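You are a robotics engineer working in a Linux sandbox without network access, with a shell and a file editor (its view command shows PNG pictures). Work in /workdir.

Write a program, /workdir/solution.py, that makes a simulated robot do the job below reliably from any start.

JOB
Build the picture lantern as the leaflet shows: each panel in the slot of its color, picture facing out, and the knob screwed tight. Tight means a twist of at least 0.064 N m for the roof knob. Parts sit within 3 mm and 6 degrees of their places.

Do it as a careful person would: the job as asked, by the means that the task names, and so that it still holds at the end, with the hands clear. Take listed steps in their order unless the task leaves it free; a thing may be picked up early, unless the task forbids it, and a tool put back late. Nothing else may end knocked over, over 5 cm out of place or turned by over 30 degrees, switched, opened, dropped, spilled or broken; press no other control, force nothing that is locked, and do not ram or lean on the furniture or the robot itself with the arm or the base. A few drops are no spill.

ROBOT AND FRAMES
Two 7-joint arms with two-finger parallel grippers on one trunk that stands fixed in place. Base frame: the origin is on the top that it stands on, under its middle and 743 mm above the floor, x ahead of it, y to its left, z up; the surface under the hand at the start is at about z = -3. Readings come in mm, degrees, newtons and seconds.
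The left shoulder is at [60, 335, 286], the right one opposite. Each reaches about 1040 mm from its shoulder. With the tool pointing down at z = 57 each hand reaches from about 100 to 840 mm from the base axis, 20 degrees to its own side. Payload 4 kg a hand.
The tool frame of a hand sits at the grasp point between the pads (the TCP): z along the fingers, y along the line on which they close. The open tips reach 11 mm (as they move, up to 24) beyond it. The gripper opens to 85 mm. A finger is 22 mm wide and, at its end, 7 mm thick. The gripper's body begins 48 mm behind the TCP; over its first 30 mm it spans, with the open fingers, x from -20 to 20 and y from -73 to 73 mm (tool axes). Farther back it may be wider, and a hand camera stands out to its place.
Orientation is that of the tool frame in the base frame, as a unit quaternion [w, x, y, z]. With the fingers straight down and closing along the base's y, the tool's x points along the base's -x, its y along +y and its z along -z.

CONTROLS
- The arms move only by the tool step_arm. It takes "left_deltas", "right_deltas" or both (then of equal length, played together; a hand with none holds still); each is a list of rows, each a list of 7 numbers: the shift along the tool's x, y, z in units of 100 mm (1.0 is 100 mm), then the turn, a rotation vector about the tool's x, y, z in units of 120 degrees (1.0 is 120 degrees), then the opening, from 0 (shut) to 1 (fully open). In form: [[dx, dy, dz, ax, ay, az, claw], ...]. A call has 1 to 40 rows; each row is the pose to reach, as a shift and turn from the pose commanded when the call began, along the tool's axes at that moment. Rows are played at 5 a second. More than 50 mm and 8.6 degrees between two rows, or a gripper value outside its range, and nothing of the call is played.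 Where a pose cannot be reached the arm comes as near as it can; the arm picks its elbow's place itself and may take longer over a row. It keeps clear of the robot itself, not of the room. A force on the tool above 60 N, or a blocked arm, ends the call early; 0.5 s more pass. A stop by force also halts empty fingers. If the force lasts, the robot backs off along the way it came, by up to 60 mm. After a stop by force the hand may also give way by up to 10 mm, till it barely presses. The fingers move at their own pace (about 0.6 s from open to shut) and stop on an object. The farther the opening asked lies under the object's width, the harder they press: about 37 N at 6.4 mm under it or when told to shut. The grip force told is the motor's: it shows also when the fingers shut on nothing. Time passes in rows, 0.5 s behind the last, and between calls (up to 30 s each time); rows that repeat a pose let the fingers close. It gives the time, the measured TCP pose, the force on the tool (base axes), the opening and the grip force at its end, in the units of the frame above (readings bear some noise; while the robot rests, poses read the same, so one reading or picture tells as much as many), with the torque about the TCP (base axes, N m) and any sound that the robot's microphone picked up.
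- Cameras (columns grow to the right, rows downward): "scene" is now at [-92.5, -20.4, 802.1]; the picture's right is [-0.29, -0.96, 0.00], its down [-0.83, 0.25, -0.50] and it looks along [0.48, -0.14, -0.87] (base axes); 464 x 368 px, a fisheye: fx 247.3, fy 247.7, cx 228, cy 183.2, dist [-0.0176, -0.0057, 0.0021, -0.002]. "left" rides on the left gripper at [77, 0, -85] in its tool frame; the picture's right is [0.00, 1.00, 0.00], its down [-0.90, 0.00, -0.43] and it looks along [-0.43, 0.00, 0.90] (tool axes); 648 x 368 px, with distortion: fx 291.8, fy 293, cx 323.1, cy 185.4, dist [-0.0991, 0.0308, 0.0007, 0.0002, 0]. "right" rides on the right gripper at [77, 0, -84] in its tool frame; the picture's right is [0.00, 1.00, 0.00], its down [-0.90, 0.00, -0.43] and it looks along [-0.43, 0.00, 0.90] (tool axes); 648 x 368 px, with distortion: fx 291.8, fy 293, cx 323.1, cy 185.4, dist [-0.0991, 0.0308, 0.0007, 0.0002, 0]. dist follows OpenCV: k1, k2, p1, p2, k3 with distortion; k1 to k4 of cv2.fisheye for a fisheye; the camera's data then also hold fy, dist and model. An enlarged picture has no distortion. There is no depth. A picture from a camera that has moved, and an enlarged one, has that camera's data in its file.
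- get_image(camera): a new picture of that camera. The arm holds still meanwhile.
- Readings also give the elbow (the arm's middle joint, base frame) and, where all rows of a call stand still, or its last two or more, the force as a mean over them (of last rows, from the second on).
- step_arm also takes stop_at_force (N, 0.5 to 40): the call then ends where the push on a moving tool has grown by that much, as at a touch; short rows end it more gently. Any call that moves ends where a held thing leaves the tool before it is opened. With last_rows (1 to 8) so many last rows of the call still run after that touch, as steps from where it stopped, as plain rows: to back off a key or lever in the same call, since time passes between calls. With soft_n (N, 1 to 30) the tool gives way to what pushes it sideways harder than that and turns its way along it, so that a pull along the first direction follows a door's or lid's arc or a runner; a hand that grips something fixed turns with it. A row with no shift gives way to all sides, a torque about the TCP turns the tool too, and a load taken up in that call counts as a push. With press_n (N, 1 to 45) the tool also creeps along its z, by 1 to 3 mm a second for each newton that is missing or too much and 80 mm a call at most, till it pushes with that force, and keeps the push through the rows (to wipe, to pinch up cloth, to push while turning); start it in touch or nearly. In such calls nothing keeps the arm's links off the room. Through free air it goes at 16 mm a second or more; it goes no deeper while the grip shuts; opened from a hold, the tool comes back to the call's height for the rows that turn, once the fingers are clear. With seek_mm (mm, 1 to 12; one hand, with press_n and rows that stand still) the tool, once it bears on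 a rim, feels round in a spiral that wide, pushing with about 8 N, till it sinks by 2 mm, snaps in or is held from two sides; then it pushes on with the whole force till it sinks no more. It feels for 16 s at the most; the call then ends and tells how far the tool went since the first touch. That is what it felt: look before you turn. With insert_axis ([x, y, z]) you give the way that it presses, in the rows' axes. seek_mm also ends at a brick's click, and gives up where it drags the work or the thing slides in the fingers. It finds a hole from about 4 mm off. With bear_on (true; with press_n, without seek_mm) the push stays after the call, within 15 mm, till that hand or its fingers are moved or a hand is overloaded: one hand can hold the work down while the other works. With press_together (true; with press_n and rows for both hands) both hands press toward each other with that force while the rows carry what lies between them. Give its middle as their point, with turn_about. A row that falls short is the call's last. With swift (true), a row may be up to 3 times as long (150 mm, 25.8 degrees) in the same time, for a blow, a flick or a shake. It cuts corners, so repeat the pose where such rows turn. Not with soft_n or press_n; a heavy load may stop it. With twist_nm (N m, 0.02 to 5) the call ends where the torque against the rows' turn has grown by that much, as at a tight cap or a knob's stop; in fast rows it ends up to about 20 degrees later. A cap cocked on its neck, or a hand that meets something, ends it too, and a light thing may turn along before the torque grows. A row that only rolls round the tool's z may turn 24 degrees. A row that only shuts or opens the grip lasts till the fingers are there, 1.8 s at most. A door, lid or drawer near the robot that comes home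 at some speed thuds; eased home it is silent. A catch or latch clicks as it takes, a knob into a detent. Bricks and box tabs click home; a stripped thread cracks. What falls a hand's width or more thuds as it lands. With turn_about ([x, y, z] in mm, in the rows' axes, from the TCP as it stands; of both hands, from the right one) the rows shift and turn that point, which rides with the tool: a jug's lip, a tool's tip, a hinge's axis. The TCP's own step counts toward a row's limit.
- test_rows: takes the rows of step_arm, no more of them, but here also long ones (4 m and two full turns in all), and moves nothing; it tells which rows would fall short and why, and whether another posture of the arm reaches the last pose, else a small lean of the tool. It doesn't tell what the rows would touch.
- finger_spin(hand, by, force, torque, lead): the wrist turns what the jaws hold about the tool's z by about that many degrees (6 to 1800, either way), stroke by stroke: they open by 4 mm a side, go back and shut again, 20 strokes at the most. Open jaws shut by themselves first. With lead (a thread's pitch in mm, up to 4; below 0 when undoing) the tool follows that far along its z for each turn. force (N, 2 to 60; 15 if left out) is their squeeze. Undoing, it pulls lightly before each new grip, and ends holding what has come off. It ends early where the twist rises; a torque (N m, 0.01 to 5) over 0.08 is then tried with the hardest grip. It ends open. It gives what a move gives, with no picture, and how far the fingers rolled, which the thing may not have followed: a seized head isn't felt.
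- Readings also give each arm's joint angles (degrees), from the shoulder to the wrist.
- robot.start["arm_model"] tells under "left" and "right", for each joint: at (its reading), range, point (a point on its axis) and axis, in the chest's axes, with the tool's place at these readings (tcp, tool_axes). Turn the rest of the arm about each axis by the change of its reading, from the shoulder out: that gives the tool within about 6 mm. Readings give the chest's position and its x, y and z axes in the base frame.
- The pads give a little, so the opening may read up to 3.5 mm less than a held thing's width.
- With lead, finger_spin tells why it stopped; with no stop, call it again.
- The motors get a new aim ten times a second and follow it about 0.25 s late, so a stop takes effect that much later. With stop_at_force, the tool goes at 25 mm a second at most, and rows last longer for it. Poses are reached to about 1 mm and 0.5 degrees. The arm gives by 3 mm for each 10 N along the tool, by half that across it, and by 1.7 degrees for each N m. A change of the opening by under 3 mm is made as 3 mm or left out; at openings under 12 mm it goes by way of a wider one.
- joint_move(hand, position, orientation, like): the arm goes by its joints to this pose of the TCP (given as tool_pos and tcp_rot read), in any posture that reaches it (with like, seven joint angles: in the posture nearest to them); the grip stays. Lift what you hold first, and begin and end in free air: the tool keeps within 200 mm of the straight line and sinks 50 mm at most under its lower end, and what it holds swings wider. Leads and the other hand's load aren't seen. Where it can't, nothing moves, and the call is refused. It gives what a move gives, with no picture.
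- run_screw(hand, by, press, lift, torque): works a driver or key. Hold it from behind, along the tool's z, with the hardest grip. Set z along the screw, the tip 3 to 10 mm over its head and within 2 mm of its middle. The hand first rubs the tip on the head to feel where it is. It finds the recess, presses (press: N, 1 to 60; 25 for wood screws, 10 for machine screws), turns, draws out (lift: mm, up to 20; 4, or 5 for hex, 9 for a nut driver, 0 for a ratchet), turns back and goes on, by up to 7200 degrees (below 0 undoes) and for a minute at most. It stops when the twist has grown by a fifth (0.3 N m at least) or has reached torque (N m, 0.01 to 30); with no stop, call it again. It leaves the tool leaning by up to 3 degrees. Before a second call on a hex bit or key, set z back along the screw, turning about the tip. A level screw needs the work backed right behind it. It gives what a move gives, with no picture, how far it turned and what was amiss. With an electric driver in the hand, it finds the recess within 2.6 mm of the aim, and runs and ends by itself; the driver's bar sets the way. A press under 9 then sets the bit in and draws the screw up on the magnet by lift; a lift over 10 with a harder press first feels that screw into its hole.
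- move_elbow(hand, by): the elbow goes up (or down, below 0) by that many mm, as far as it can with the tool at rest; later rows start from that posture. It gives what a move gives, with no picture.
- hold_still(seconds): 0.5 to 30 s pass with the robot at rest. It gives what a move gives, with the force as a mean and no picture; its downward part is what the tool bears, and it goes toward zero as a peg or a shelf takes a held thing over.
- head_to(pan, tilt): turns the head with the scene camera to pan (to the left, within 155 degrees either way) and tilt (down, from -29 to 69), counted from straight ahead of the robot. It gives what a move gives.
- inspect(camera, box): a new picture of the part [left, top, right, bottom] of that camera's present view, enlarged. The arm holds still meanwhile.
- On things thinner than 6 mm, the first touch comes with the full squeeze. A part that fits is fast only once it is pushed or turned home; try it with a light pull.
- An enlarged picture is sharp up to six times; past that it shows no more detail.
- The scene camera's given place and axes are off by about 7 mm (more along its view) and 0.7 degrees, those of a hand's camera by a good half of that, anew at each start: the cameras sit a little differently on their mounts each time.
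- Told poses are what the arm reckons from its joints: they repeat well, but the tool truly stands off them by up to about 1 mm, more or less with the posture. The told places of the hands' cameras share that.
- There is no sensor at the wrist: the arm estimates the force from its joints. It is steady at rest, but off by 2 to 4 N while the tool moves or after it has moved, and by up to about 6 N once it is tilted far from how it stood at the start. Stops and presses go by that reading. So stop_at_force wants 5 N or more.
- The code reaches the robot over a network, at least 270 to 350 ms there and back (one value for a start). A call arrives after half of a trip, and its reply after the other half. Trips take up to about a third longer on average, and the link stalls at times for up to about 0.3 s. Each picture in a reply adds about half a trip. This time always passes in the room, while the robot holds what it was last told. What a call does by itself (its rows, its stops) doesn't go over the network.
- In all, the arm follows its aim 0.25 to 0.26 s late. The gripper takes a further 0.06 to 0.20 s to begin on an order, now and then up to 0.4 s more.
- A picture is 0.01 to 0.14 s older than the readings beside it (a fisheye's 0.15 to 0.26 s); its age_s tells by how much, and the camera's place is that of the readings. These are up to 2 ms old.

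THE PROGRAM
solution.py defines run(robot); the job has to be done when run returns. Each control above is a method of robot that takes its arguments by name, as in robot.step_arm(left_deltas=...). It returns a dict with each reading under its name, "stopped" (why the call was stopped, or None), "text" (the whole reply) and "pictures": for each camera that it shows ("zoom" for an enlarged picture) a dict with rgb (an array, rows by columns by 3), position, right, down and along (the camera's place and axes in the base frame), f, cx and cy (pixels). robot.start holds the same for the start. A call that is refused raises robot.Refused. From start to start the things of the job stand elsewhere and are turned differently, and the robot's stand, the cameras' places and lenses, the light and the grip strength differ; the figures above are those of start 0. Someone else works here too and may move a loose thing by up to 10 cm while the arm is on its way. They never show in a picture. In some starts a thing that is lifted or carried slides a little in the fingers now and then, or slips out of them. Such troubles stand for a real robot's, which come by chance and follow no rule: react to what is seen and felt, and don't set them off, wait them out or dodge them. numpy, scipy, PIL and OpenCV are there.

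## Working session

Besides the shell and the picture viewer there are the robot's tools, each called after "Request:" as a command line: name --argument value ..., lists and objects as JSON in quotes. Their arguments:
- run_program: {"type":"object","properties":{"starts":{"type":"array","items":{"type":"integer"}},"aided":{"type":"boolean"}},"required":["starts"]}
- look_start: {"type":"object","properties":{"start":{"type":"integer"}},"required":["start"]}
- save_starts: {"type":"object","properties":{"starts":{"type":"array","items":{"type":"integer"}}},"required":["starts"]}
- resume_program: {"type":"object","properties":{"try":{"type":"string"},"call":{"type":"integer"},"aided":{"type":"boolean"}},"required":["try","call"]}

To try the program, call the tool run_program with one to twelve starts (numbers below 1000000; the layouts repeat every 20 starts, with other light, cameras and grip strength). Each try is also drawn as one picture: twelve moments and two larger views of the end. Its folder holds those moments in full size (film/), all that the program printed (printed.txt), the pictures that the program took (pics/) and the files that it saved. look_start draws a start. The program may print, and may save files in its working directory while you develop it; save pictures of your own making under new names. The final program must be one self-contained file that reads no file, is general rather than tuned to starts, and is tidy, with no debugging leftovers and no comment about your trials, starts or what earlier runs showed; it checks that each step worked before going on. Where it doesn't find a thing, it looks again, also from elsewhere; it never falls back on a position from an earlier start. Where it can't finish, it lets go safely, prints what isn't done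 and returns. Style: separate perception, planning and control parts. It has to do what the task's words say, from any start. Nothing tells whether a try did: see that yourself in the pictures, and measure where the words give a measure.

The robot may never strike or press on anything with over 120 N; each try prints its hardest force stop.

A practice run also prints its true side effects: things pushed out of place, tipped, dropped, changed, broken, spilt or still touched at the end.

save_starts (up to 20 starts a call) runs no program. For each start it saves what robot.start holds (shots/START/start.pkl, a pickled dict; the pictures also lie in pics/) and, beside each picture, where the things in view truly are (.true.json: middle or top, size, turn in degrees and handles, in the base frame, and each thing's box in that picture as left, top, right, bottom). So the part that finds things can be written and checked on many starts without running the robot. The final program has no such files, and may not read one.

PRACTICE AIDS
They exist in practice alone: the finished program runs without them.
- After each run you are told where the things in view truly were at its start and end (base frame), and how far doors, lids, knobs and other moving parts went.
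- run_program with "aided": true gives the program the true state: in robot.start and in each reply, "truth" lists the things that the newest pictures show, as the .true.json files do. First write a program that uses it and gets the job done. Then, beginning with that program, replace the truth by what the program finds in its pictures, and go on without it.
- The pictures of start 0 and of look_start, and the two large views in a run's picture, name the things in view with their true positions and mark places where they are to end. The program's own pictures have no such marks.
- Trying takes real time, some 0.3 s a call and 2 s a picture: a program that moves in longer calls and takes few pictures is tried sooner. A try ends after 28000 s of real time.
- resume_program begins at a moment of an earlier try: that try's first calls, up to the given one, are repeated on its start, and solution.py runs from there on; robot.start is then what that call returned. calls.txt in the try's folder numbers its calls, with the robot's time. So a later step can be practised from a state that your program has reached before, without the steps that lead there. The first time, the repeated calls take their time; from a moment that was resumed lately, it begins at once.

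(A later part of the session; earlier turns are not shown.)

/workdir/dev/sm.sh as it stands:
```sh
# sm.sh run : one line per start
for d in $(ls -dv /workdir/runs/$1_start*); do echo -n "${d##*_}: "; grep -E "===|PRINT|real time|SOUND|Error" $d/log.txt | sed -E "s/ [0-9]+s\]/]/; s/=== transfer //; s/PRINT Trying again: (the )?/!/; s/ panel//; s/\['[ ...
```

Request:
run_program --starts '[1,2,3,5,6,7,8,9,10,11]' --aided true

```text
start 1: the program did not end by itself; ended at 574 s after 303 calls; force stops 0; side effects: none; picture: runs/019_start1/film.png
truly, at the start (base frame, mm): tulip panel middle [360.0, -32.0, 47.0], turned -93.0 degrees; sun panel middle [377.0, 283.0, 47.0], turned -93.0 degrees; leaf panel middle [372.0, 178.0, 47.0], turned -93.0 degrees; snowflake panel middle [354.0, -137.0, 47.0], turned -93.0 degrees; battery tea light middle [245.0, 301.0, 26.0], turned 66.0 degrees; lantern roof middle [196.0, -56.0, 34.0], turned -150.0 degrees; roof knob middle [145.0, -202.0, 11.0], turned -42.0 degrees; lantern leaflet middle [571.0, 51.0, 132.0], turned -99.0 degrees; lantern board middle [298.0, 77.0, 9.0], turned -93.0 degrees; lantern base middle [248.0, 79.0, 16.0], turned -93.0 degrees; yellow t-shirt middle [450.0, 506.0, 33.0], its own corners (two of the hem, then the upper outer ends) [[453.0, 440.0, 1.0], [451.0, 489.0, 1.0], [552.0, 534.0, 0.0], [375.0, 456.0, 0.0]], the middle of its top edge [468.0, 584.0, 1.0], 19% lying open; folded yellow t-shirt middle [420.0, -372.0, 38.0], turned -92.0 degrees; folded yellow t-shirt middle [430.0, -381.0, 17.0], turned -94.0 degrees; shirts board middle [419.0, -376.0, 3.0], turned -93.0 degrees
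truly, at the end (base frame, mm): tulip panel middle [211.0, 81.0, 51.0], turned -93.0 degrees; sun panel middle [247.0, 45.0, 51.0], turned -3.0 degrees; leaf panel middle [284.0, 77.0, 51.0], turned 87.0 degrees; snowflake panel middle [250.0, 115.0, 51.0], turned 177.0 degrees; battery tea light middle [248.0, 80.0, 39.0], turned 54.0 degrees; lantern roof middle [196.0, -56.0, 34.0], turned -149.0 degrees; roof knob middle [145.0, -202.0, 11.0], turned -42.0 degrees; yellow t-shirt middle [450.0, 506.0, 33.0], its own corners (two of the hem, then the upper outer ends) [[453.0, 440.0, 1.0], [451.0, 489.0, 1.0], [552.0, 534.0, 0.0], [375.0, 456.0, 0.0]], the middle of its top edge [468.0, 584.0, 1.0], 19% lying open; folded yellow t-shirt middle [420.0, -372.0, 38.0], turned -92.0 degrees; folded yellow t-shirt middle [430.0, -381.0, 17.0], turned -94.0 degrees; shirts board middle [419.0, -376.0, 3.0], turned -93.0 degrees
Trying again: the tea light slipped out of the fingers.
Trying again: the green panel does not sit right.

start 2: the program ran to its end; ended at 900 s after 394 calls; force stops 0; side effects: none; picture: runs/019_start2/film.png
truly, at the start (base frame, mm): tulip panel middle [406.0, -70.0, 47.0], turned -87.0 degrees; sun panel middle [389.0, 244.0, 47.0], turned -87.0 degrees; leaf panel middle [394.0, 139.0, 47.0], turned -87.0 degrees; snowflake panel middle [412.0, -175.0, 47.0], turned -87.0 degrees; battery tea light middle [238.0, 146.0, 26.0], turned -141.0 degrees; lantern roof middle [251.0, -90.0, 34.0], turned 17.0 degrees; roof knob middle [317.0, -238.0, 19.0], turned 171.0 degrees; folded yellow t-shirt middle [503.0, -402.0, 38.0], turned -86.0 degrees; folded yellow t-shirt middle [514.0, -409.0, 17.0],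 turned -88.0 degrees; shirts board middle [502.0, -405.0, 3.0], turned -87.0 degrees; lantern leaflet middle [618.0, 126.0, 132.0], turned -90.0 degrees; lantern board middle [332.0, 31.0, 9.0], turned -87.0 degrees; lantern base middle [282.0, 28.0, 16.0], turned -87.0 degrees; yellow t-shirt middle [437.0, 474.0, 33.0], its own corners (two of the hem, then the upper outer ends) [[447.0, 409.0, 1.0], [440.0, 457.0, 1.0], [534.0, 514.0, 0.0], [367.0, 416.0, 0.0]], the middle of its top edge [446.0, 553.0, 1.0], 19% lying open
truly, at the end (base frame, mm): tulip panel middle [406.0, -70.0, 47.0], turned -87.0 degrees; sun panel middle [495.0, 80.0, 20.0], turned -34.0 degrees; leaf panel middle [320.0, 30.0, 51.0], turned 93.0 degrees; snowflake panel middle [281.0, 64.0, 51.0], turned -177.0 degrees; battery tea light middle [283.0, 28.0, 39.0], turned -148.0 degrees; lantern roof middle [251.0, -90.0, 34.0], turned 17.0 degrees; roof knob middle [317.0, -238.0, 19.0], turned 171.0 degrees; yellow t-shirt middle [437.0, 474.0, 33.0], its own corners (two of the hem, then the upper outer ends) [[447.0, 409.0, 1.0], [440.0, 457.0, 1.0], [534.0, 514.0, 0.0], [367.0, 416.0, 0.0]], the middle of its top edge [446.0, 553.0, 1.0], 19% lying open; folded yellow t-shirt middle [503.0, -402.0, 38.0], turned -86.0 degrees; folded yellow t-shirt middle [514.0, -409.0, 17.0], turned -88.0 degrees; shirts board middle [502.0, -405.0, 3.0], turned -87.0 degrees
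Trying again: the yellow panel slipped out of the fingers.
Trying again: the yellow panel slipped out of the fingers.
Trying again: the yellow panel slipped out of the fingers.
Trying again: no hand can get at the yellow panel.
Trying again: no hand can get at the yellow panel.
Trying again: no hand can get at the yellow panel.
Trying again: no hand can get at the yellow panel.
Trying again: no hand can get at the yellow panel.
Trying again: no hand can get at the yellow panel.
Trying again: no hand can get at the yellow panel.
Trying again: no hand can get at the yellow panel.
Trying again: no hand can get at the yellow panel.
Trying again: no hand can get at the yellow panel.
Trying again: no hand can get at the yellow panel.
Trying again: no hand can get at the yellow panel.
Trying again: no hand can get at the yellow panel.
Stopped: the yellow panel could not be fitted. Not done: yellow panel, green panel, roof, knob.

start 3: the program ran to its end; ended at 998 s after 460 calls; force stops 0; side effects: none; picture: runs/019_start3/film.png
truly, at the start (base frame, mm): tulip panel middle [355.0, -26.0, 41.0], turned -97.0 degrees; sun panel middle [393.0, 287.0, 41.0], turned -97.0 degrees; leaf panel middle [380.0, 183.0, 41.0], turned -97.0 degrees; snowflake panel middle [342.0, -130.0, 41.0], turned -97.0 degrees; battery tea light middle [194.0, 285.0, 17.0], turned -150.0 degrees; lantern roof middle [259.0, -23.0, 27.0], turned -110.0 degrees; roof knob middle [158.0, -144.0, 13.0], turned 176.0 degrees; yellow t-shirt middle [481.0, 505.0, 26.0], its own corners (two of the hem, then the upper outer ends) [[479.0, 439.0, -6.0], [480.0, 488.0, -6.0], [584.0, 527.0, -6.0], [402.0, 460.0, -6.0]], the middle of its top edge [503.0, 581.0, -5.0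], 19% lying open; lantern leaflet middle [599.0, 125.0, 126.0], turned -100.0 degrees; lantern board middle [300.0, 87.0, 3.0], turned -97.0 degrees; lantern base middle [250.0, 93.0, 10.0], turned -97.0 degrees; folded yellow t-shirt middle [392.0, -369.0, 32.0], turned -96.0 degrees; folded yellow t-shirt middle [402.0, -378.0, 11.0], turned -98.0 degrees; shirts board middle [390.0, -373.0, -3.0], turned -97.0 degrees
truly, at the end (base frame, mm): tulip panel middle [213.0, 97.0, 45.0], turned -97.0 degrees; sun panel middle [246.0, 56.0, 45.0], turned -7.0 degrees; leaf panel middle [287.0, 87.0, 45.0], turned 83.0 degrees; battery tea light middle [251.0, 93.0, 32.0], turned -57.0 degrees; lantern roof middle [250.0, 92.0, 102.0], turned -97.0 degrees; roof knob middle [250.0, 92.0, 133.0], turned -112.0 degrees; folded yellow t-shirt middle [392.0, -369.0, 32.0], turned -96.0 degrees; yellow t-shirt middle [481.0, 505.0, 26.0], its own corners (two of the hem, then the upper outer ends) [[479.0, 439.0, -6.0], [480.0, 488.0, -6.0], [584.0, 527.0, -6.0], [402.0, 460.0, -6.0]], the middle of its top edge [503.0, 581.0, -5.0], 19% lying open; folded yellow t-shirt middle [402.0, -378.0, 11.0], turned -98.0 degrees; shirts board middle [390.0, -373.0, -3.0], turned -97.0 degrees; lantern leaflet middle [599.0, 125.0, 126.0], turned -100.0 degrees
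Trying again: the left hand fell short.
Lowering the yellow panel where it is: the left hand fell short.

start 5: the program ran to its end; ended at 988 s after 440 calls; force stops 0; side effects: none; picture: runs/019_start5/film.png
truly, at the start (base frame, mm): tulip panel middle [355.0, -101.0, 40.0], turned -86.0 degrees; sun panel middle [331.0, 213.0, 40.0], turned -86.0 degrees; leaf panel middle [339.0, 108.0, 40.0], turned -86.0 degrees; snowflake panel middle [363.0, -206.0, 40.0], turned -86.0 degrees; battery tea light middle [192.0, 92.0, 19.0], turned 163.0 degrees; lantern roof middle [173.0, -167.0, 27.0], turned 175.0 degrees; roof knob middle [234.0, -255.0, 12.0], turned -41.0 degrees; lantern leaflet middle [536.0, -65.0, 125.0], turned -85.0 degrees; folded yellow t-shirt middle [459.0, -431.0, 32.0], turned -84.0 degrees; folded yellow t-shirt middle [470.0, -438.0, 10.0], turned -87.0 degrees; yellow t-shirt middle [374.0, 444.0, 26.0], its own corners (two of the hem, then the upper outer ends) [[385.0, 379.0, -6.0], [377.0, 427.0, -6.0], [470.0, 485.0, -7.0], [305.0, 384.0, -6.0]], the middle of its top edge [381.0, 523.0, -6.0], 19% lying open; lantern board middle [279.0, -2.0, 2.0], turned -86.0 degrees; shirts board middle [458.0, -435.0, -4.0], turned -86.0 degrees; lantern base middle [229.0, -6.0, 9.0], turned -86.0 degrees
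truly, at the end (base frame, mm): tulip panel middle [190.0, -8.0, 44.0], turned -87.0 degrees; sun panel middle [229.0, -43.0, 44.0], turned 3.0 degrees; leaf panel middle [265.0, -4.0, 44.0], turned 93.0 degrees; snowflake panel middle [225.0, 31.0, 44.0], turned -177.0 degrees; battery tea light middle [227.0, -6.0, 32.0], turned 162.0 degrees; lantern roof middle [228.0, -6.0, 102.0], turned -177.0 degrees; roof knob middle [228.0, -6.0, 133.0], turned -57.0 degrees; folded yellow t-shirt middle [459.0, -431.0, 32.0], turned -84.0 degrees; yellow t-shirt middle [374.0, 444.0, 26.0], its own corners (two of the hem, then the upper outer ends) [[385.0, 379.0, -6.0], [377.0, 427.0, -6.0], [470.0, 485.0, -7.0], [305.0, 384.0, -6.0]], the middle of its top edge [381.0, 523.0, -6.0], 19% lying open; folded yellow t-shirt middle [470.0, -438.0, 10.0], turned -87.0 degrees; shirts board middle [458.0, -435.0, -4.0], turned -86.0 degrees

start 6: the program ran to its end; ended at 1097 s after 496 calls; force stops 0; side effects: none; picture: runs/019_start6/film.png
truly, at the start (base frame, mm): tulip panel middle [363.0, -3.0, 46.0], turned -85.0 degrees; sun panel middle [334.0, 311.0, 46.0], turned -85.0 degrees; leaf panel middle [344.0, 207.0, 46.0], turned -85.0 degrees; snowflake panel middle [372.0, -107.0, 46.0], turned -85.0 degrees; battery tea light middle [229.0, 282.0, 24.0], turned -51.0 degrees; lantern roof middle [181.0, -28.0, 32.0], turned -165.0 degrees; roof knob middle [196.0, -141.0, 18.0], turned 17.0 degrees; yellow t-shirt middle [374.0, 543.0, 31.0], its own corners (two of the hem, then the upper outer ends) [[387.0, 478.0, -1.0], [378.0, 526.0, -1.0], [471.0, 585.0, -1.0], [307.0, 482.0, -1.0]], the middle of its top edge [380.0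, 622.0, -1.0], 19% lying open; lantern leaflet middle [549.0, 116.0, 130.0], turned -85.0 degrees; lantern board middle [286.0, 96.0, 8.0], turned -85.0 degrees; lantern base middle [236.0, 91.0, 15.0], turned -85.0 degrees; folded yellow t-shirt middle [471.0, -331.0, 37.0], turned -84.0 degrees
truly, at the end (base frame, mm): tulip panel middle [197.0, 89.0, 50.0], turned -86.0 degrees; sun panel middle [238.0, 54.0, 50.0], turned 4.0 degrees; leaf panel middle [272.0, 94.0, 50.0], turned 94.0 degrees; lantern roof middle [236.0, 91.0, 107.0], turned -176.0 degrees; roof knob middle [236.0, 91.0, 138.0], turned 154.0 degrees; yellow t-shirt middle [374.0, 543.0, 31.0], its own corners (two of the hem, then the upper outer ends) [[387.0, 478.0, -1.0], [378.0, 526.0, -1.0], [471.0, 585.0, -1.0], [307.0, 482.0, -1.0]], the middle of its top edge [380.0, 622.0, -1.0], 19% lying open; folded yellow t-shirt middle [471.0, -331.0, 37.0], turned -84.0 degrees; folded yellow t-shirt middle [482.0, -337.0, 16.0], turned -86.0 degrees; shirts board middle [470.0, -334.0, 2.0], turned -85.0 degrees; lantern leaflet middle [549.0, 116.0, 130.0], turned -85.0 degrees
Trying again: the blue panel slipped out of the fingers.
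Trying again: the knob slipped out of the fingers.

start 7: the program ran to its end; ended at 1624 s after 735 calls; force stops 0; side effects: none; picture: runs/019_start7/film.png
truly, at the start (base frame, mm): tulip panel middle [295.0, -87.0, 39.0], turned -85.0 degrees; sun panel middle [266.0, 227.0, 39.0], turned -85.0 degrees; leaf panel middle [275.0, 122.0, 39.0], turned -85.0 degrees; snowflake panel middle [304.0, -191.0, 39.0], turned -85.0 degrees; battery tea light middle [146.0, 237.0, 18.0], turned 53.0 degrees; lantern roof middle [104.0, -126.0, 25.0], turned 121.0 degrees; roof knob middle [186.0, -279.0, 3.0], turned 4.0 degrees; lantern leaflet middle [487.0, 41.0, 124.0], turned -90.0 degrees; folded yellow t-shirt middle [404.0, -415.0, 30.0], turned -83.0 degrees; folded yellow t-shirt middle [415.0, -421.0, 9.0], turned -86.0 degrees; shirts board middle [403.0, -418.0, -5.0], turned -85.0 degrees; yellow t-shirt middle [305.0, 459.0, 25.0], its own corners (two of the hem, then the upper outer ends) [[318.0, 394.0, -7.0], [309.0, 442.0, -7.0], [402.0, 501.0, -8.0], [238.0, 398.0, -8.0]], the middle of its top edge [311.0, 538.0, -7.0], 19% lying open; lantern board middle [217.0, 12.0, 1.0], turned -85.0 degrees
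truly, at the end (base frame, mm): tulip panel middle [295.0, -86.0, 39.0], turned -85.0 degrees; sun panel middle [253.0, 19.0, 11.0], turned 98.0 degrees; leaf panel middle [205.0, 11.0, 43.0], turned 96.0 degrees; snowflake panel middle [165.0, 43.0, 43.0], turned -174.0 degrees; battery tea light middle [170.0, 8.0, 31.0], turned 136.0 degrees; lantern roof middle [104.0, -127.0, 25.0], turned 121.0 degrees; roof knob middle [186.0, -279.0, 3.0], turned 4.0 degrees; folded yellow t-shirt middle [404.0, -415.0, 30.0], turned -83.0 degrees; yellow t-shirt middle [305.0, 459.0, 25.0], its own corners (two of the hem, then the upper outer ends) [[318.0, 394.0, -7.0], [309.0, 442.0, -7.0], [402.0, 501.0, -8.0], [238.0, 398.0, -8.0]], the middle of its top edge [311.0, 538.0, -7.0], 19% lying open; folded yellow t-shirt middle [415.0, -421.0, 9.0], turned -86.0 degrees; shirts board middle [403.0, -418.0, -5.0], turned -85.0 degrees
Trying again: the orange panel slipped out of the fingers.
Trying again: the yellow panel did not go in.
Lowering the yellow panel where it is: the yellow panel did not go in.
Trying again: the yellow panel slipped out of the fingers.
Trying again: the hand has no clear way.
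Lowering the yellow panel where it is: the hand has no clear way.
Trying again: the hand has no clear way.
Lowering the yellow panel where it is: the hand has no clear way.
Trying again: the hand has no clear way.
Lowering the yellow panel where it is: the hand has no clear way.
Trying again: the hand has no clear way.
Lowering the yellow panel where it is: the hand has no clear way.
Trying again: the hand has no clear way.
Lowering the yellow panel where it is: the hand has no clear way.
Trying again: the hand has no clear way.
Lowering the yellow panel where it is: the hand has no clear way.
Trying again: the hand has no clear way.
Lowering the yellow panel where it is: the hand has no clear way.
Trying again: the hand has no clear way.
Lowering the yellow panel where it is: the hand has no clear way.
Trying again: the hand has no clear way.
Lowering the yellow panel where it is: the hand has no clear way.
Trying again: the hand has no clear way.
Lowering the yellow panel where it is: the hand has no clear way.
Trying again: the hand has no clear way.
Lowering the yellow panel where it is: the hand has no clear way.
Trying again: the hand has no clear way.
Lowering the yellow panel where it is: the hand has no clear way.
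Trying again: the hand has no clear way.
Lowering the yellow panel where it is: the hand has no clear way.
Trying again: the hand has no clear way.
Lowering the yellow panel where it is: the hand has no clear way.
Stopped: the yellow panel could not be fitted. Not done: yellow panel, green panel, roof, knob.

start 8: the program ran to its end; ended at 1707 s after 790 calls; force stops 0; side effects: none; picture: runs/019_start8/film.png
truly, at the start (base frame, mm): tulip panel middle [319.0, -59.0, 47.0], turned -88.0 degrees; sun panel middle [307.0, 256.0, 47.0], turned -88.0 degrees; leaf panel middle [311.0, 151.0, 47.0], turned -88.0 degrees; snowflake panel middle [322.0, -164.0, 47.0], turned -88.0 degrees; battery tea light middle [226.0, 210.0, 26.0], turned 142.0 degrees; lantern roof middle [151.0, -111.0, 34.0], turned 104.0 degrees; lantern leaflet middle [506.0, 22.0, 132.0], turned -89.0 degrees; yellow t-shirt middle [359.0, 485.0, 33.0], its own corners (two of the hem, then the upper outer ends) [[368.0, 420.0, 1.0], [362.0, 468.0, 1.0], [458.0, 522.0, 0.0], [288.0, 428.0, 0.0]], the middle of its top edge [369.0, 564.0, 1.0], 19% lying open; folded yellow t-shirt middle [409.0, -393.0, 38.0], turned -87.0 degrees; lantern board middle [247.0, 43.0, 9.0], turned -88.0 degrees; folded yellow t-shirt middle [420.0, -400.0, 17.0], turned -89.0 degrees; shirts board middle [408.0, -396.0, 3.0], turned -88.0 degrees; lantern base middle [197.0, 41.0, 16.0], turned -88.0 degrees
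truly, at the end (base frame, mm): tulip panel middle [160.0, 40.0, 51.0], turned -88.0 degrees; sun panel middle [199.0, 4.0, 51.0], turned 2.0 degrees; leaf panel middle [235.0, 42.0, 51.0], turned 92.0 degrees; battery tea light middle [197.0, 42.0, 39.0], turned 150.0 degrees; lantern roof middle [197.0, 41.0, 109.0], turned 92.0 degrees; roof knob middle [197.0, 41.0, 139.0], turned 92.0 degrees; folded yellow t-shirt middle [409.0, -393.0, 38.0], turned -87.0 degrees; yellow t-shirt middle [359.0, 485.0, 33.0], its own corners (two of the hem, then the upper outer ends) [[368.0, 420.0, 1.0], [362.0, 468.0, 1.0], [458.0, 522.0, 0.0], [288.0, 428.0, 0.0]], the middle of its top edge [369.0, 564.0, 1.0], 19% lying open; folded yellow t-shirt middle [420.0, -400.0, 17.0], turned -89.0 degrees; shirts board middle [408.0, -396.0, 3.0], turned -88.0 degrees
Trying again: the yellow panel did not go in.
Lowering the yellow panel where it is: the yellow panel is not where it should be.
Trying again: the left hand fell short.
Lowering the yellow panel where it is: the left hand fell short.
Trying again: the yellow panel did not go in.
Lowering the yellow panel where it is: the right hand fell short.
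Trying again: no hand can get at the knob.

start 9: the program ran to its end; ended at 1172 s after 527 calls; force stops 0; side effects: none; picture: runs/019_start9/film.png
truly, at the start (base frame, mm): tulip panel middle [327.0, 44.0, 48.0], turned -95.0 degrees; sun panel middle [353.0, 357.0, 48.0], turned -95.0 degrees; leaf panel middle [345.0, 253.0, 48.0], turned -95.0 degrees; snowflake panel middle [318.0, -61.0, 48.0], turned -95.0 degrees; battery tea light middle [182.0, 276.0, 26.0], turned -132.0 degrees; lantern roof middle [14.0, 128.0, 26.0], turned -16.0 degrees; roof knob middle [186.0, -164.0, 11.0], turned 27.0 degrees; lantern leaflet middle [540.0, 193.0, 132.0], turned -86.0 degrees; yellow t-shirt middle [433.0, 579.0, 33.0], its own corners (two of the hem, then the upper outer ends) [[434.0, 513.0, 1.0], [433.0, 561.0, 1.0], [535.0, 604.0, 1.0], [356.0, 531.0, 1.0]], the middle of its top edge [452.0, 656.0, 1.0], 19% lying open; lantern board middle [268.0, 154.0, 10.0], turned -95.0 degrees; lantern base middle [218.0, 158.0, 17.0], turned -95.0 degrees; folded yellow t-shirt middle [377.0, -298.0, 39.0], turned -94.0 degrees; folded yellow t-shirt middle [387.0, -307.0, 18.0], turned -96.0 degrees; shirts board middle [376.0, -302.0, 4.0], turned -95.0 degrees
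truly, at the end (base frame, mm): tulip panel middle [181.0, 162.0, 52.0], turned -96.0 degrees; sun panel middle [215.0, 121.0, 52.0], turned -6.0 degrees; leaf panel middle [256.0, 154.0, 52.0], turned 84.0 degrees; lantern roof middle [218.0, 159.0, 109.0], turned -6.0 degrees; roof knob middle [218.0, 159.0, 140.0], turned 23.0 degrees; yellow t-shirt middle [433.0, 579.0, 33.0], its own corners (two of the hem, then the upper outer ends) [[434.0, 513.0, 1.0], [433.0, 561.0, 1.0], [535.0, 604.0, 1.0], [356.0, 531.0, 1.0]], the middle of its top edge [452.0, 656.0, 1.0], 19% lying open; folded yellow t-shirt middle [377.0, -298.0, 39.0], turned -94.0 degrees; folded yellow t-shirt middle [387.0, -307.0, 18.0], turned -96.0 degrees; shirts board middle [376.0, -302.0, 4.0], turned -95.0 degrees; lantern leaflet middle [540.0, 193.0, 132.0], turned -86.0 degrees
Trying again: no hand can get at the knob.

start 10: the program ran to its end; ended at 970 s after 433 calls; force stops 0; side effects: none; picture: runs/019_start10/film.png
truly, at the start (base frame, mm): tulip panel middle [380.0, -69.0, 44.0], turned -93.0 degrees; sun panel middle [395.0, 245.0, 44.0], turned -93.0 degrees; leaf panel middle [390.0, 140.0, 44.0], turned -93.0 degrees; snowflake panel middle [375.0, -174.0, 44.0], turned -93.0 degrees; battery tea light middle [192.0, 164.0, 20.0], turned -58.0 degrees; lantern roof middle [166.0, -243.0, 28.0], turned -84.0 degrees; roof knob middle [138.0, -54.0, 8.0], turned 100.0 degrees; lantern leaflet middle [613.0, 46.0, 129.0], turned -95.0 degrees; lantern board middle [317.0, 39.0, 6.0], turned -93.0 degrees; lantern base middle [267.0, 41.0, 13.0], turned -93.0 degrees; yellow t-shirt middle [466.0, 469.0, 30.0], its own corners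 (two of the hem, then the upper outer ends) [[470.0, 404.0, -2.0], [467.0, 452.0, -2.0], [567.0, 498.0, -3.0], [391.0, 419.0, -2.0]], the middle of its top edge [483.0, 547.0, -2.0], 19% lying open; folded yellow t-shirt middle [443.0, -409.0, 36.0], turned -91.0 degrees; folded yellow t-shirt middle [453.0, -417.0, 14.0], turned -94.0 degrees; shirts board middle [441.0, -413.0, 0.0], turned -93.0 degrees
truly, at the end (base frame, mm): tulip panel middle [230.0, 44.0, 48.0], turned -94.0 degrees; sun panel middle [265.0, 4.0, 48.0], turned -4.0 degrees; leaf panel middle [305.0, 38.0, 48.0], turned 86.0 degrees; battery tea light middle [267.0, 41.0, 36.0], turned -17.0 degrees; lantern roof middle [267.0, 40.0, 106.0], turned 176.0 degrees; roof knob middle [267.0, 40.0, 137.0], turned 85.0 degrees; folded yellow t-shirt middle [443.0, -409.0, 36.0], turned -91.0 degrees; yellow t-shirt middle [466.0, 469.0, 30.0], its own corners (two of the hem, then the upper outer ends) [[470.0, 404.0, -2.0], [467.0, 452.0, -2.0], [567.0, 498.0, -3.0], [391.0, 419.0, -2.0]], the middle of its top edge [483.0, 547.0, -2.0], 19% lying open; folded yellow t-shirt middle [453.0, -417.0, 14.0], turned -94.0 degrees; shirts board middle [441.0, -413.0, 0.0], turned -93.0 degrees

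start 11: the program ran to its end; ended at 1030 s after 470 calls; force stops 0; side effects: none; picture: runs/019_start11/film.png
truly, at the start (base frame, mm): tulip panel middle [402.0, -126.0, 42.0], turned -84.0 degrees; sun panel middle [371.0, 188.0, 42.0], turned -84.0 degrees; leaf panel middle [381.0, 83.0, 42.0], turned -84.0 degrees; snowflake panel middle [413.0, -230.0, 42.0], turned -84.0 degrees; battery tea light middle [217.0, 165.0, 20.0], turned -48.0 degrees; lantern roof middle [293.0, -167.0, 28.0], turned -84.0 degrees; roof knob middle [227.0, -322.0, 6.0], turned 124.0 degrees; lantern leaflet middle [589.0, 53.0, 126.0], turned -88.0 degrees; folded yellow t-shirt middle [514.0, -453.0, 33.0], turned -83.0 degrees; folded yellow t-shirt middle [525.0, -460.0, 12.0], turned -86.0 degrees; shirts board middle [513.0, -457.0, -2.0], turned -84.0 degrees; lantern board middle [324.0, -28.0, 4.0], turned -84.0 degrees; lantern base middle [274.0, -33.0, 11.0], turned -84.0 degrees; yellow t-shirt middle [409.0, 419.0, 27.0], its own corners (two of the hem, then the upper outer ends) [[421.0, 355.0, -5.0], [412.0, 403.0, -5.0], [504.0, 463.0, -5.0], [341.0, 358.0, -5.0]], the middle of its top edge [414.0, 499.0, -5.0], 19% lying open
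truly, at the end (base frame, mm): tulip panel middle [237.0, -36.0, 46.0], turned -85.0 degrees; sun panel middle [278.0, -70.0, 46.0], turned 5.0 degrees; leaf panel middle [312.0, -30.0, 46.0], turned 95.0 degrees; snowflake panel middle [271.0, 4.0, 46.0], turned -175.0 degrees; lantern roof middle [274.0, -33.0, 103.0], turned 4.0 degrees; roof knob middle [274.0, -33.0, 134.0], turned 138.0 degrees; yellow t-shirt middle [409.0, 419.0, 27.0], its own corners (two of the hem, then the upper outer ends) [[421.0, 355.0, -5.0], [412.0, 403.0, -5.0], [504.0, 463.0, -5.0], [341.0, 358.0, -5.0]], the middle of its top edge [414.0, 499.0, -5.0], 19% lying open; folded yellow t-shirt middle [514.0, -453.0, 33.0], turned -83.0 degrees; folded yellow t-shirt middle [525.0, -460.0, 12.0], turned -86.0 degrees; shirts board middle [513.0, -457.0, -2.0], turned -84.0 degrees
Trying again: the tea light slipped out of the fingers.
```

```bash
cd /workdir; sh dev/sm.sh 019
```

```text
start1: [69]tea light [84]!tea light slipped out of the fingers.  [95]tea light [149]orange [191]blue [229]yellow [264]green [294]!green does not sit right.  

start2: [68]tea light [110]orange [154]blue [192]yellow [203]~thud [203]!yellow slipped out of the fingers.  [215]yellow [227]~thud [227]!yellow slipped out of the fingers.  [233]yellow [256]~thud [256]!yellow slipped out of the fingers.  [260]yellow [271]!no hand can get at the yellow.  [276]yellow [281]!no hand can get at the yellow.  [286]yellow [291]!no hand can get at the yellow.  [295]yellow [300]!no hand can get at the yellow.  [305]yellow [310]!no hand can get at the yellow.  [315]yellow [320]!no hand can get at the yellow.  [325]yellow [330]!no hand can get at the yellow.  [335]yellow [340]!no hand can get at the yellow.  [346]yellow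 [351]!no hand can get at the yellow.  [356]yellow [361]!n

start3: [64]tea light [108]orange [149]blue [186]yellow [199]!left hand fell short.  [202]PRINT Lowering the yellow where it is: the left hand fe [212]yellow [248]green [282]roof [316]knob [460]real time 1190 cpu 132 

start5: [70]tea light [121]orange [160]blue [197]yellow [232]green [265]roof [297]knob [440]real time 1184 cpu 135 

start6: [69]tea light [118]orange [160]blue [171]!blue slipped out of the fingers.  [179]blue [217]yellow [250]green [285]roof [318]knob [331]!knob slipped out of the fingers.  [333]roof [344]knob [496]real time 1288 cpu 157 

start7: [69]tea light [122]orange [142]!orange slipped out of the fingers.  [160]orange [200]orange [247]blue [296]yellow [369]!yellow did not go in.  [452]PRINT Lowering the yellow where it is: the yellow panel [470]yellow [484]~thud [484]!yellow slipped out of the fingers.  [494]yellow [505]!hand has no clear way.  [506]PRINT Lowering the yellow where it is: the hand has no  [511]yellow [521]!hand has no clear way.  [522]PRINT Lowering the yellow where it is: the hand has no  [527]yellow [540]!hand has no clear way.  [541]PRINT Lowering the yellow where it is: the hand has no  [547]yellow [559]!hand has no clear way.  [560]PRINT Lowering the yellow where it is: the hand has no  [565]yellow [576]!h

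start8: [67]tea light [142]orange [185]blue [227]yellow [302]!yellow did not go in.  [309]PRINT Lowering the yellow where it is: the yellow panel [326]yellow [339]!left hand fell short.  [342]PRINT Lowering the yellow where it is: the left hand fe [359]yellow [465]!yellow did not go in.  [469]PRINT Lowering the yellow where it is: the right hand f [491]yellow [535]green [591]roof [623]knob [628]!no hand can get at the knob.  [633]roof [645]knob [790]real time 2031 cpu 346 

start9: [65]tea light [112]orange [153]blue [190]yellow [223]green [262]roof [294]knob [313]roof [324]knob [344]roof [355]knob [363]!no hand can get at the knob.  [366]roof [379]knob [527]real time 1335 cpu 169 

start10: [64]tea light [106]orange [149]blue [186]yellow [220]green [253]roof [288]knob [433]real time 1156 cpu 143 

start11: [67]tea light [81]!tea light slipped out of the fingers.  [92]tea light [140]orange [182]blue [229]yellow [262]green [297]roof [328]knob [470]real time 1224 cpu 158 
```

```bash
cd /workdir; ls; wc -l src/*; ls runs | tail -30; sh dev/sm.sh 019
```

```text
__pycache__
dev
pics
runs
shots
solution.py
src
start0
  206 src/10_geometry.py
   59 src/20_models.py
   88 src/25_parts.py
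  143 src/30_fit.py
  157 src/40_search.py
   46 src/50_camera.py
  102 src/60_reach.py
  177 src/65_grasp.py
  104 src/70_control.py
  373 src/80_job.py
 1455 total
009_start18
009_start19
009_start3
009_start4
009_start7
009_start8
010_start13
011_start13
012_start13
013_start13
014_start13
015_start13
016_start0
016_start1
016_start2
016_start3
016_start4
016_start5
017_start2
018_start2
019_start1
019_start10
019_start11
019_start2
019_start3
019_start5
019_start6
019_start7
019_start8
019_start9
start1: [69]tea light [84]!tea light slipped out of the fingers.  [95]tea light [149]orange [191]blue [229]yellow [264]green [294]!green does not sit right.  

start2: [68]tea light [110]orange [154]blue [192]yellow [203]~thud [203]!yellow slipped out of the fingers.  [215]yellow [227]~thud [227]!yellow slipped out of the fingers.  [233]yellow [256]~thud [256]!yellow slipped out of the fingers.  [260]yellow [271]!no hand can get at the yellow.  [276]yellow [281]!no hand can get at the yellow.  [286]yellow [291]!no hand can get at the yellow.  [295]yellow [300]!no hand can get at the yellow.  [305]yellow [310]!no hand can get at the yellow.  [315]yellow [320]!no hand can get at the yellow.  [325]yellow [330]!no hand can get at the yellow.  [335]yellow [340]!no hand can get at the yellow.  [346]yellow [351]!no hand can get at the yellow.  [356]yellow [361]!n

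start3: [64]tea light [108]orange [149]blue [186]yellow [199]!left hand fell short.  [202]PRINT Lowering the yellow where it is: the left hand fe [212]yellow [248]green [282]roof [316]knob [460]real time 1190 cpu 132 

start5: [70]tea light [121]orange [160]blue [197]yellow [232]green [265]roof [297]knob [440]real time 1184 cpu 135 

start6: [69]tea light [118]orange [160]blue [171]!blue slipped out of the fingers.  [179]blue [217]yellow [250]green [285]roof [318]knob [331]!knob slipped out of the fingers.  [333]roof [344]knob [496]real time 1288 cpu 157 

start7: [69]tea light [122]orange [142]!orange slipped out of the fingers.  [160]orange [200]orange [247]blue [296]yellow [369]!yellow did not go in.  [452]PRINT Lowering the yellow where it is: the yellow panel [470]yellow [484]~thud [484]!yellow slipped out of the fingers.  [494]yellow [505]!hand has no clear way.  [506]PRINT Lowering the yellow where it is: the hand has no  [511]yellow [521]!hand has no clear way.  [522]PRINT Lowering the yellow where it is: the hand has no  [527]yellow [540]!hand has no clear way.  [541]PRINT Lowering the yellow where it is: the hand has no  [547]yellow [559]!hand has no clear way.  [560]PRINT Lowering the yellow where it is: the hand has no  [565]yellow [576]!h

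start8: [67]tea light [142]orange [185]blue [227]yellow [302]!yellow did not go in.  [309]PRINT Lowering the yellow where it is: the yellow panel [326]yellow [339]!left hand fell short.  [342]PRINT Lowering the yellow where it is: the left hand fe [359]yellow [465]!yellow did not go in.  [469]PRINT Lowering the yellow where it is: the right hand f [491]yellow [535]green [591]roof [623]knob [628]!no hand can get at the knob.  [633]roof [645]knob [790]real time 2031 cpu 346 

start9: [65]tea light [112]orange [153]blue [190]yellow [223]green [262]roof [294]knob [313]roof [324]knob [344]roof [355]knob [363]!no hand can get at the knob.  [366]roof [379]knob [527]real time 1335 cpu 169 

start10: [64]tea light [106]orange [149]blue [186]yellow [220]green [253]roof [288]knob [433]real time 1156 cpu 143 

start11: [67]tea light [81]!tea light slipped out of the fingers.  [92]tea light [140]orange [182]blue [229]yellow [262]green [297]roof [328]knob [470]real time 1224 cpu 158 
```

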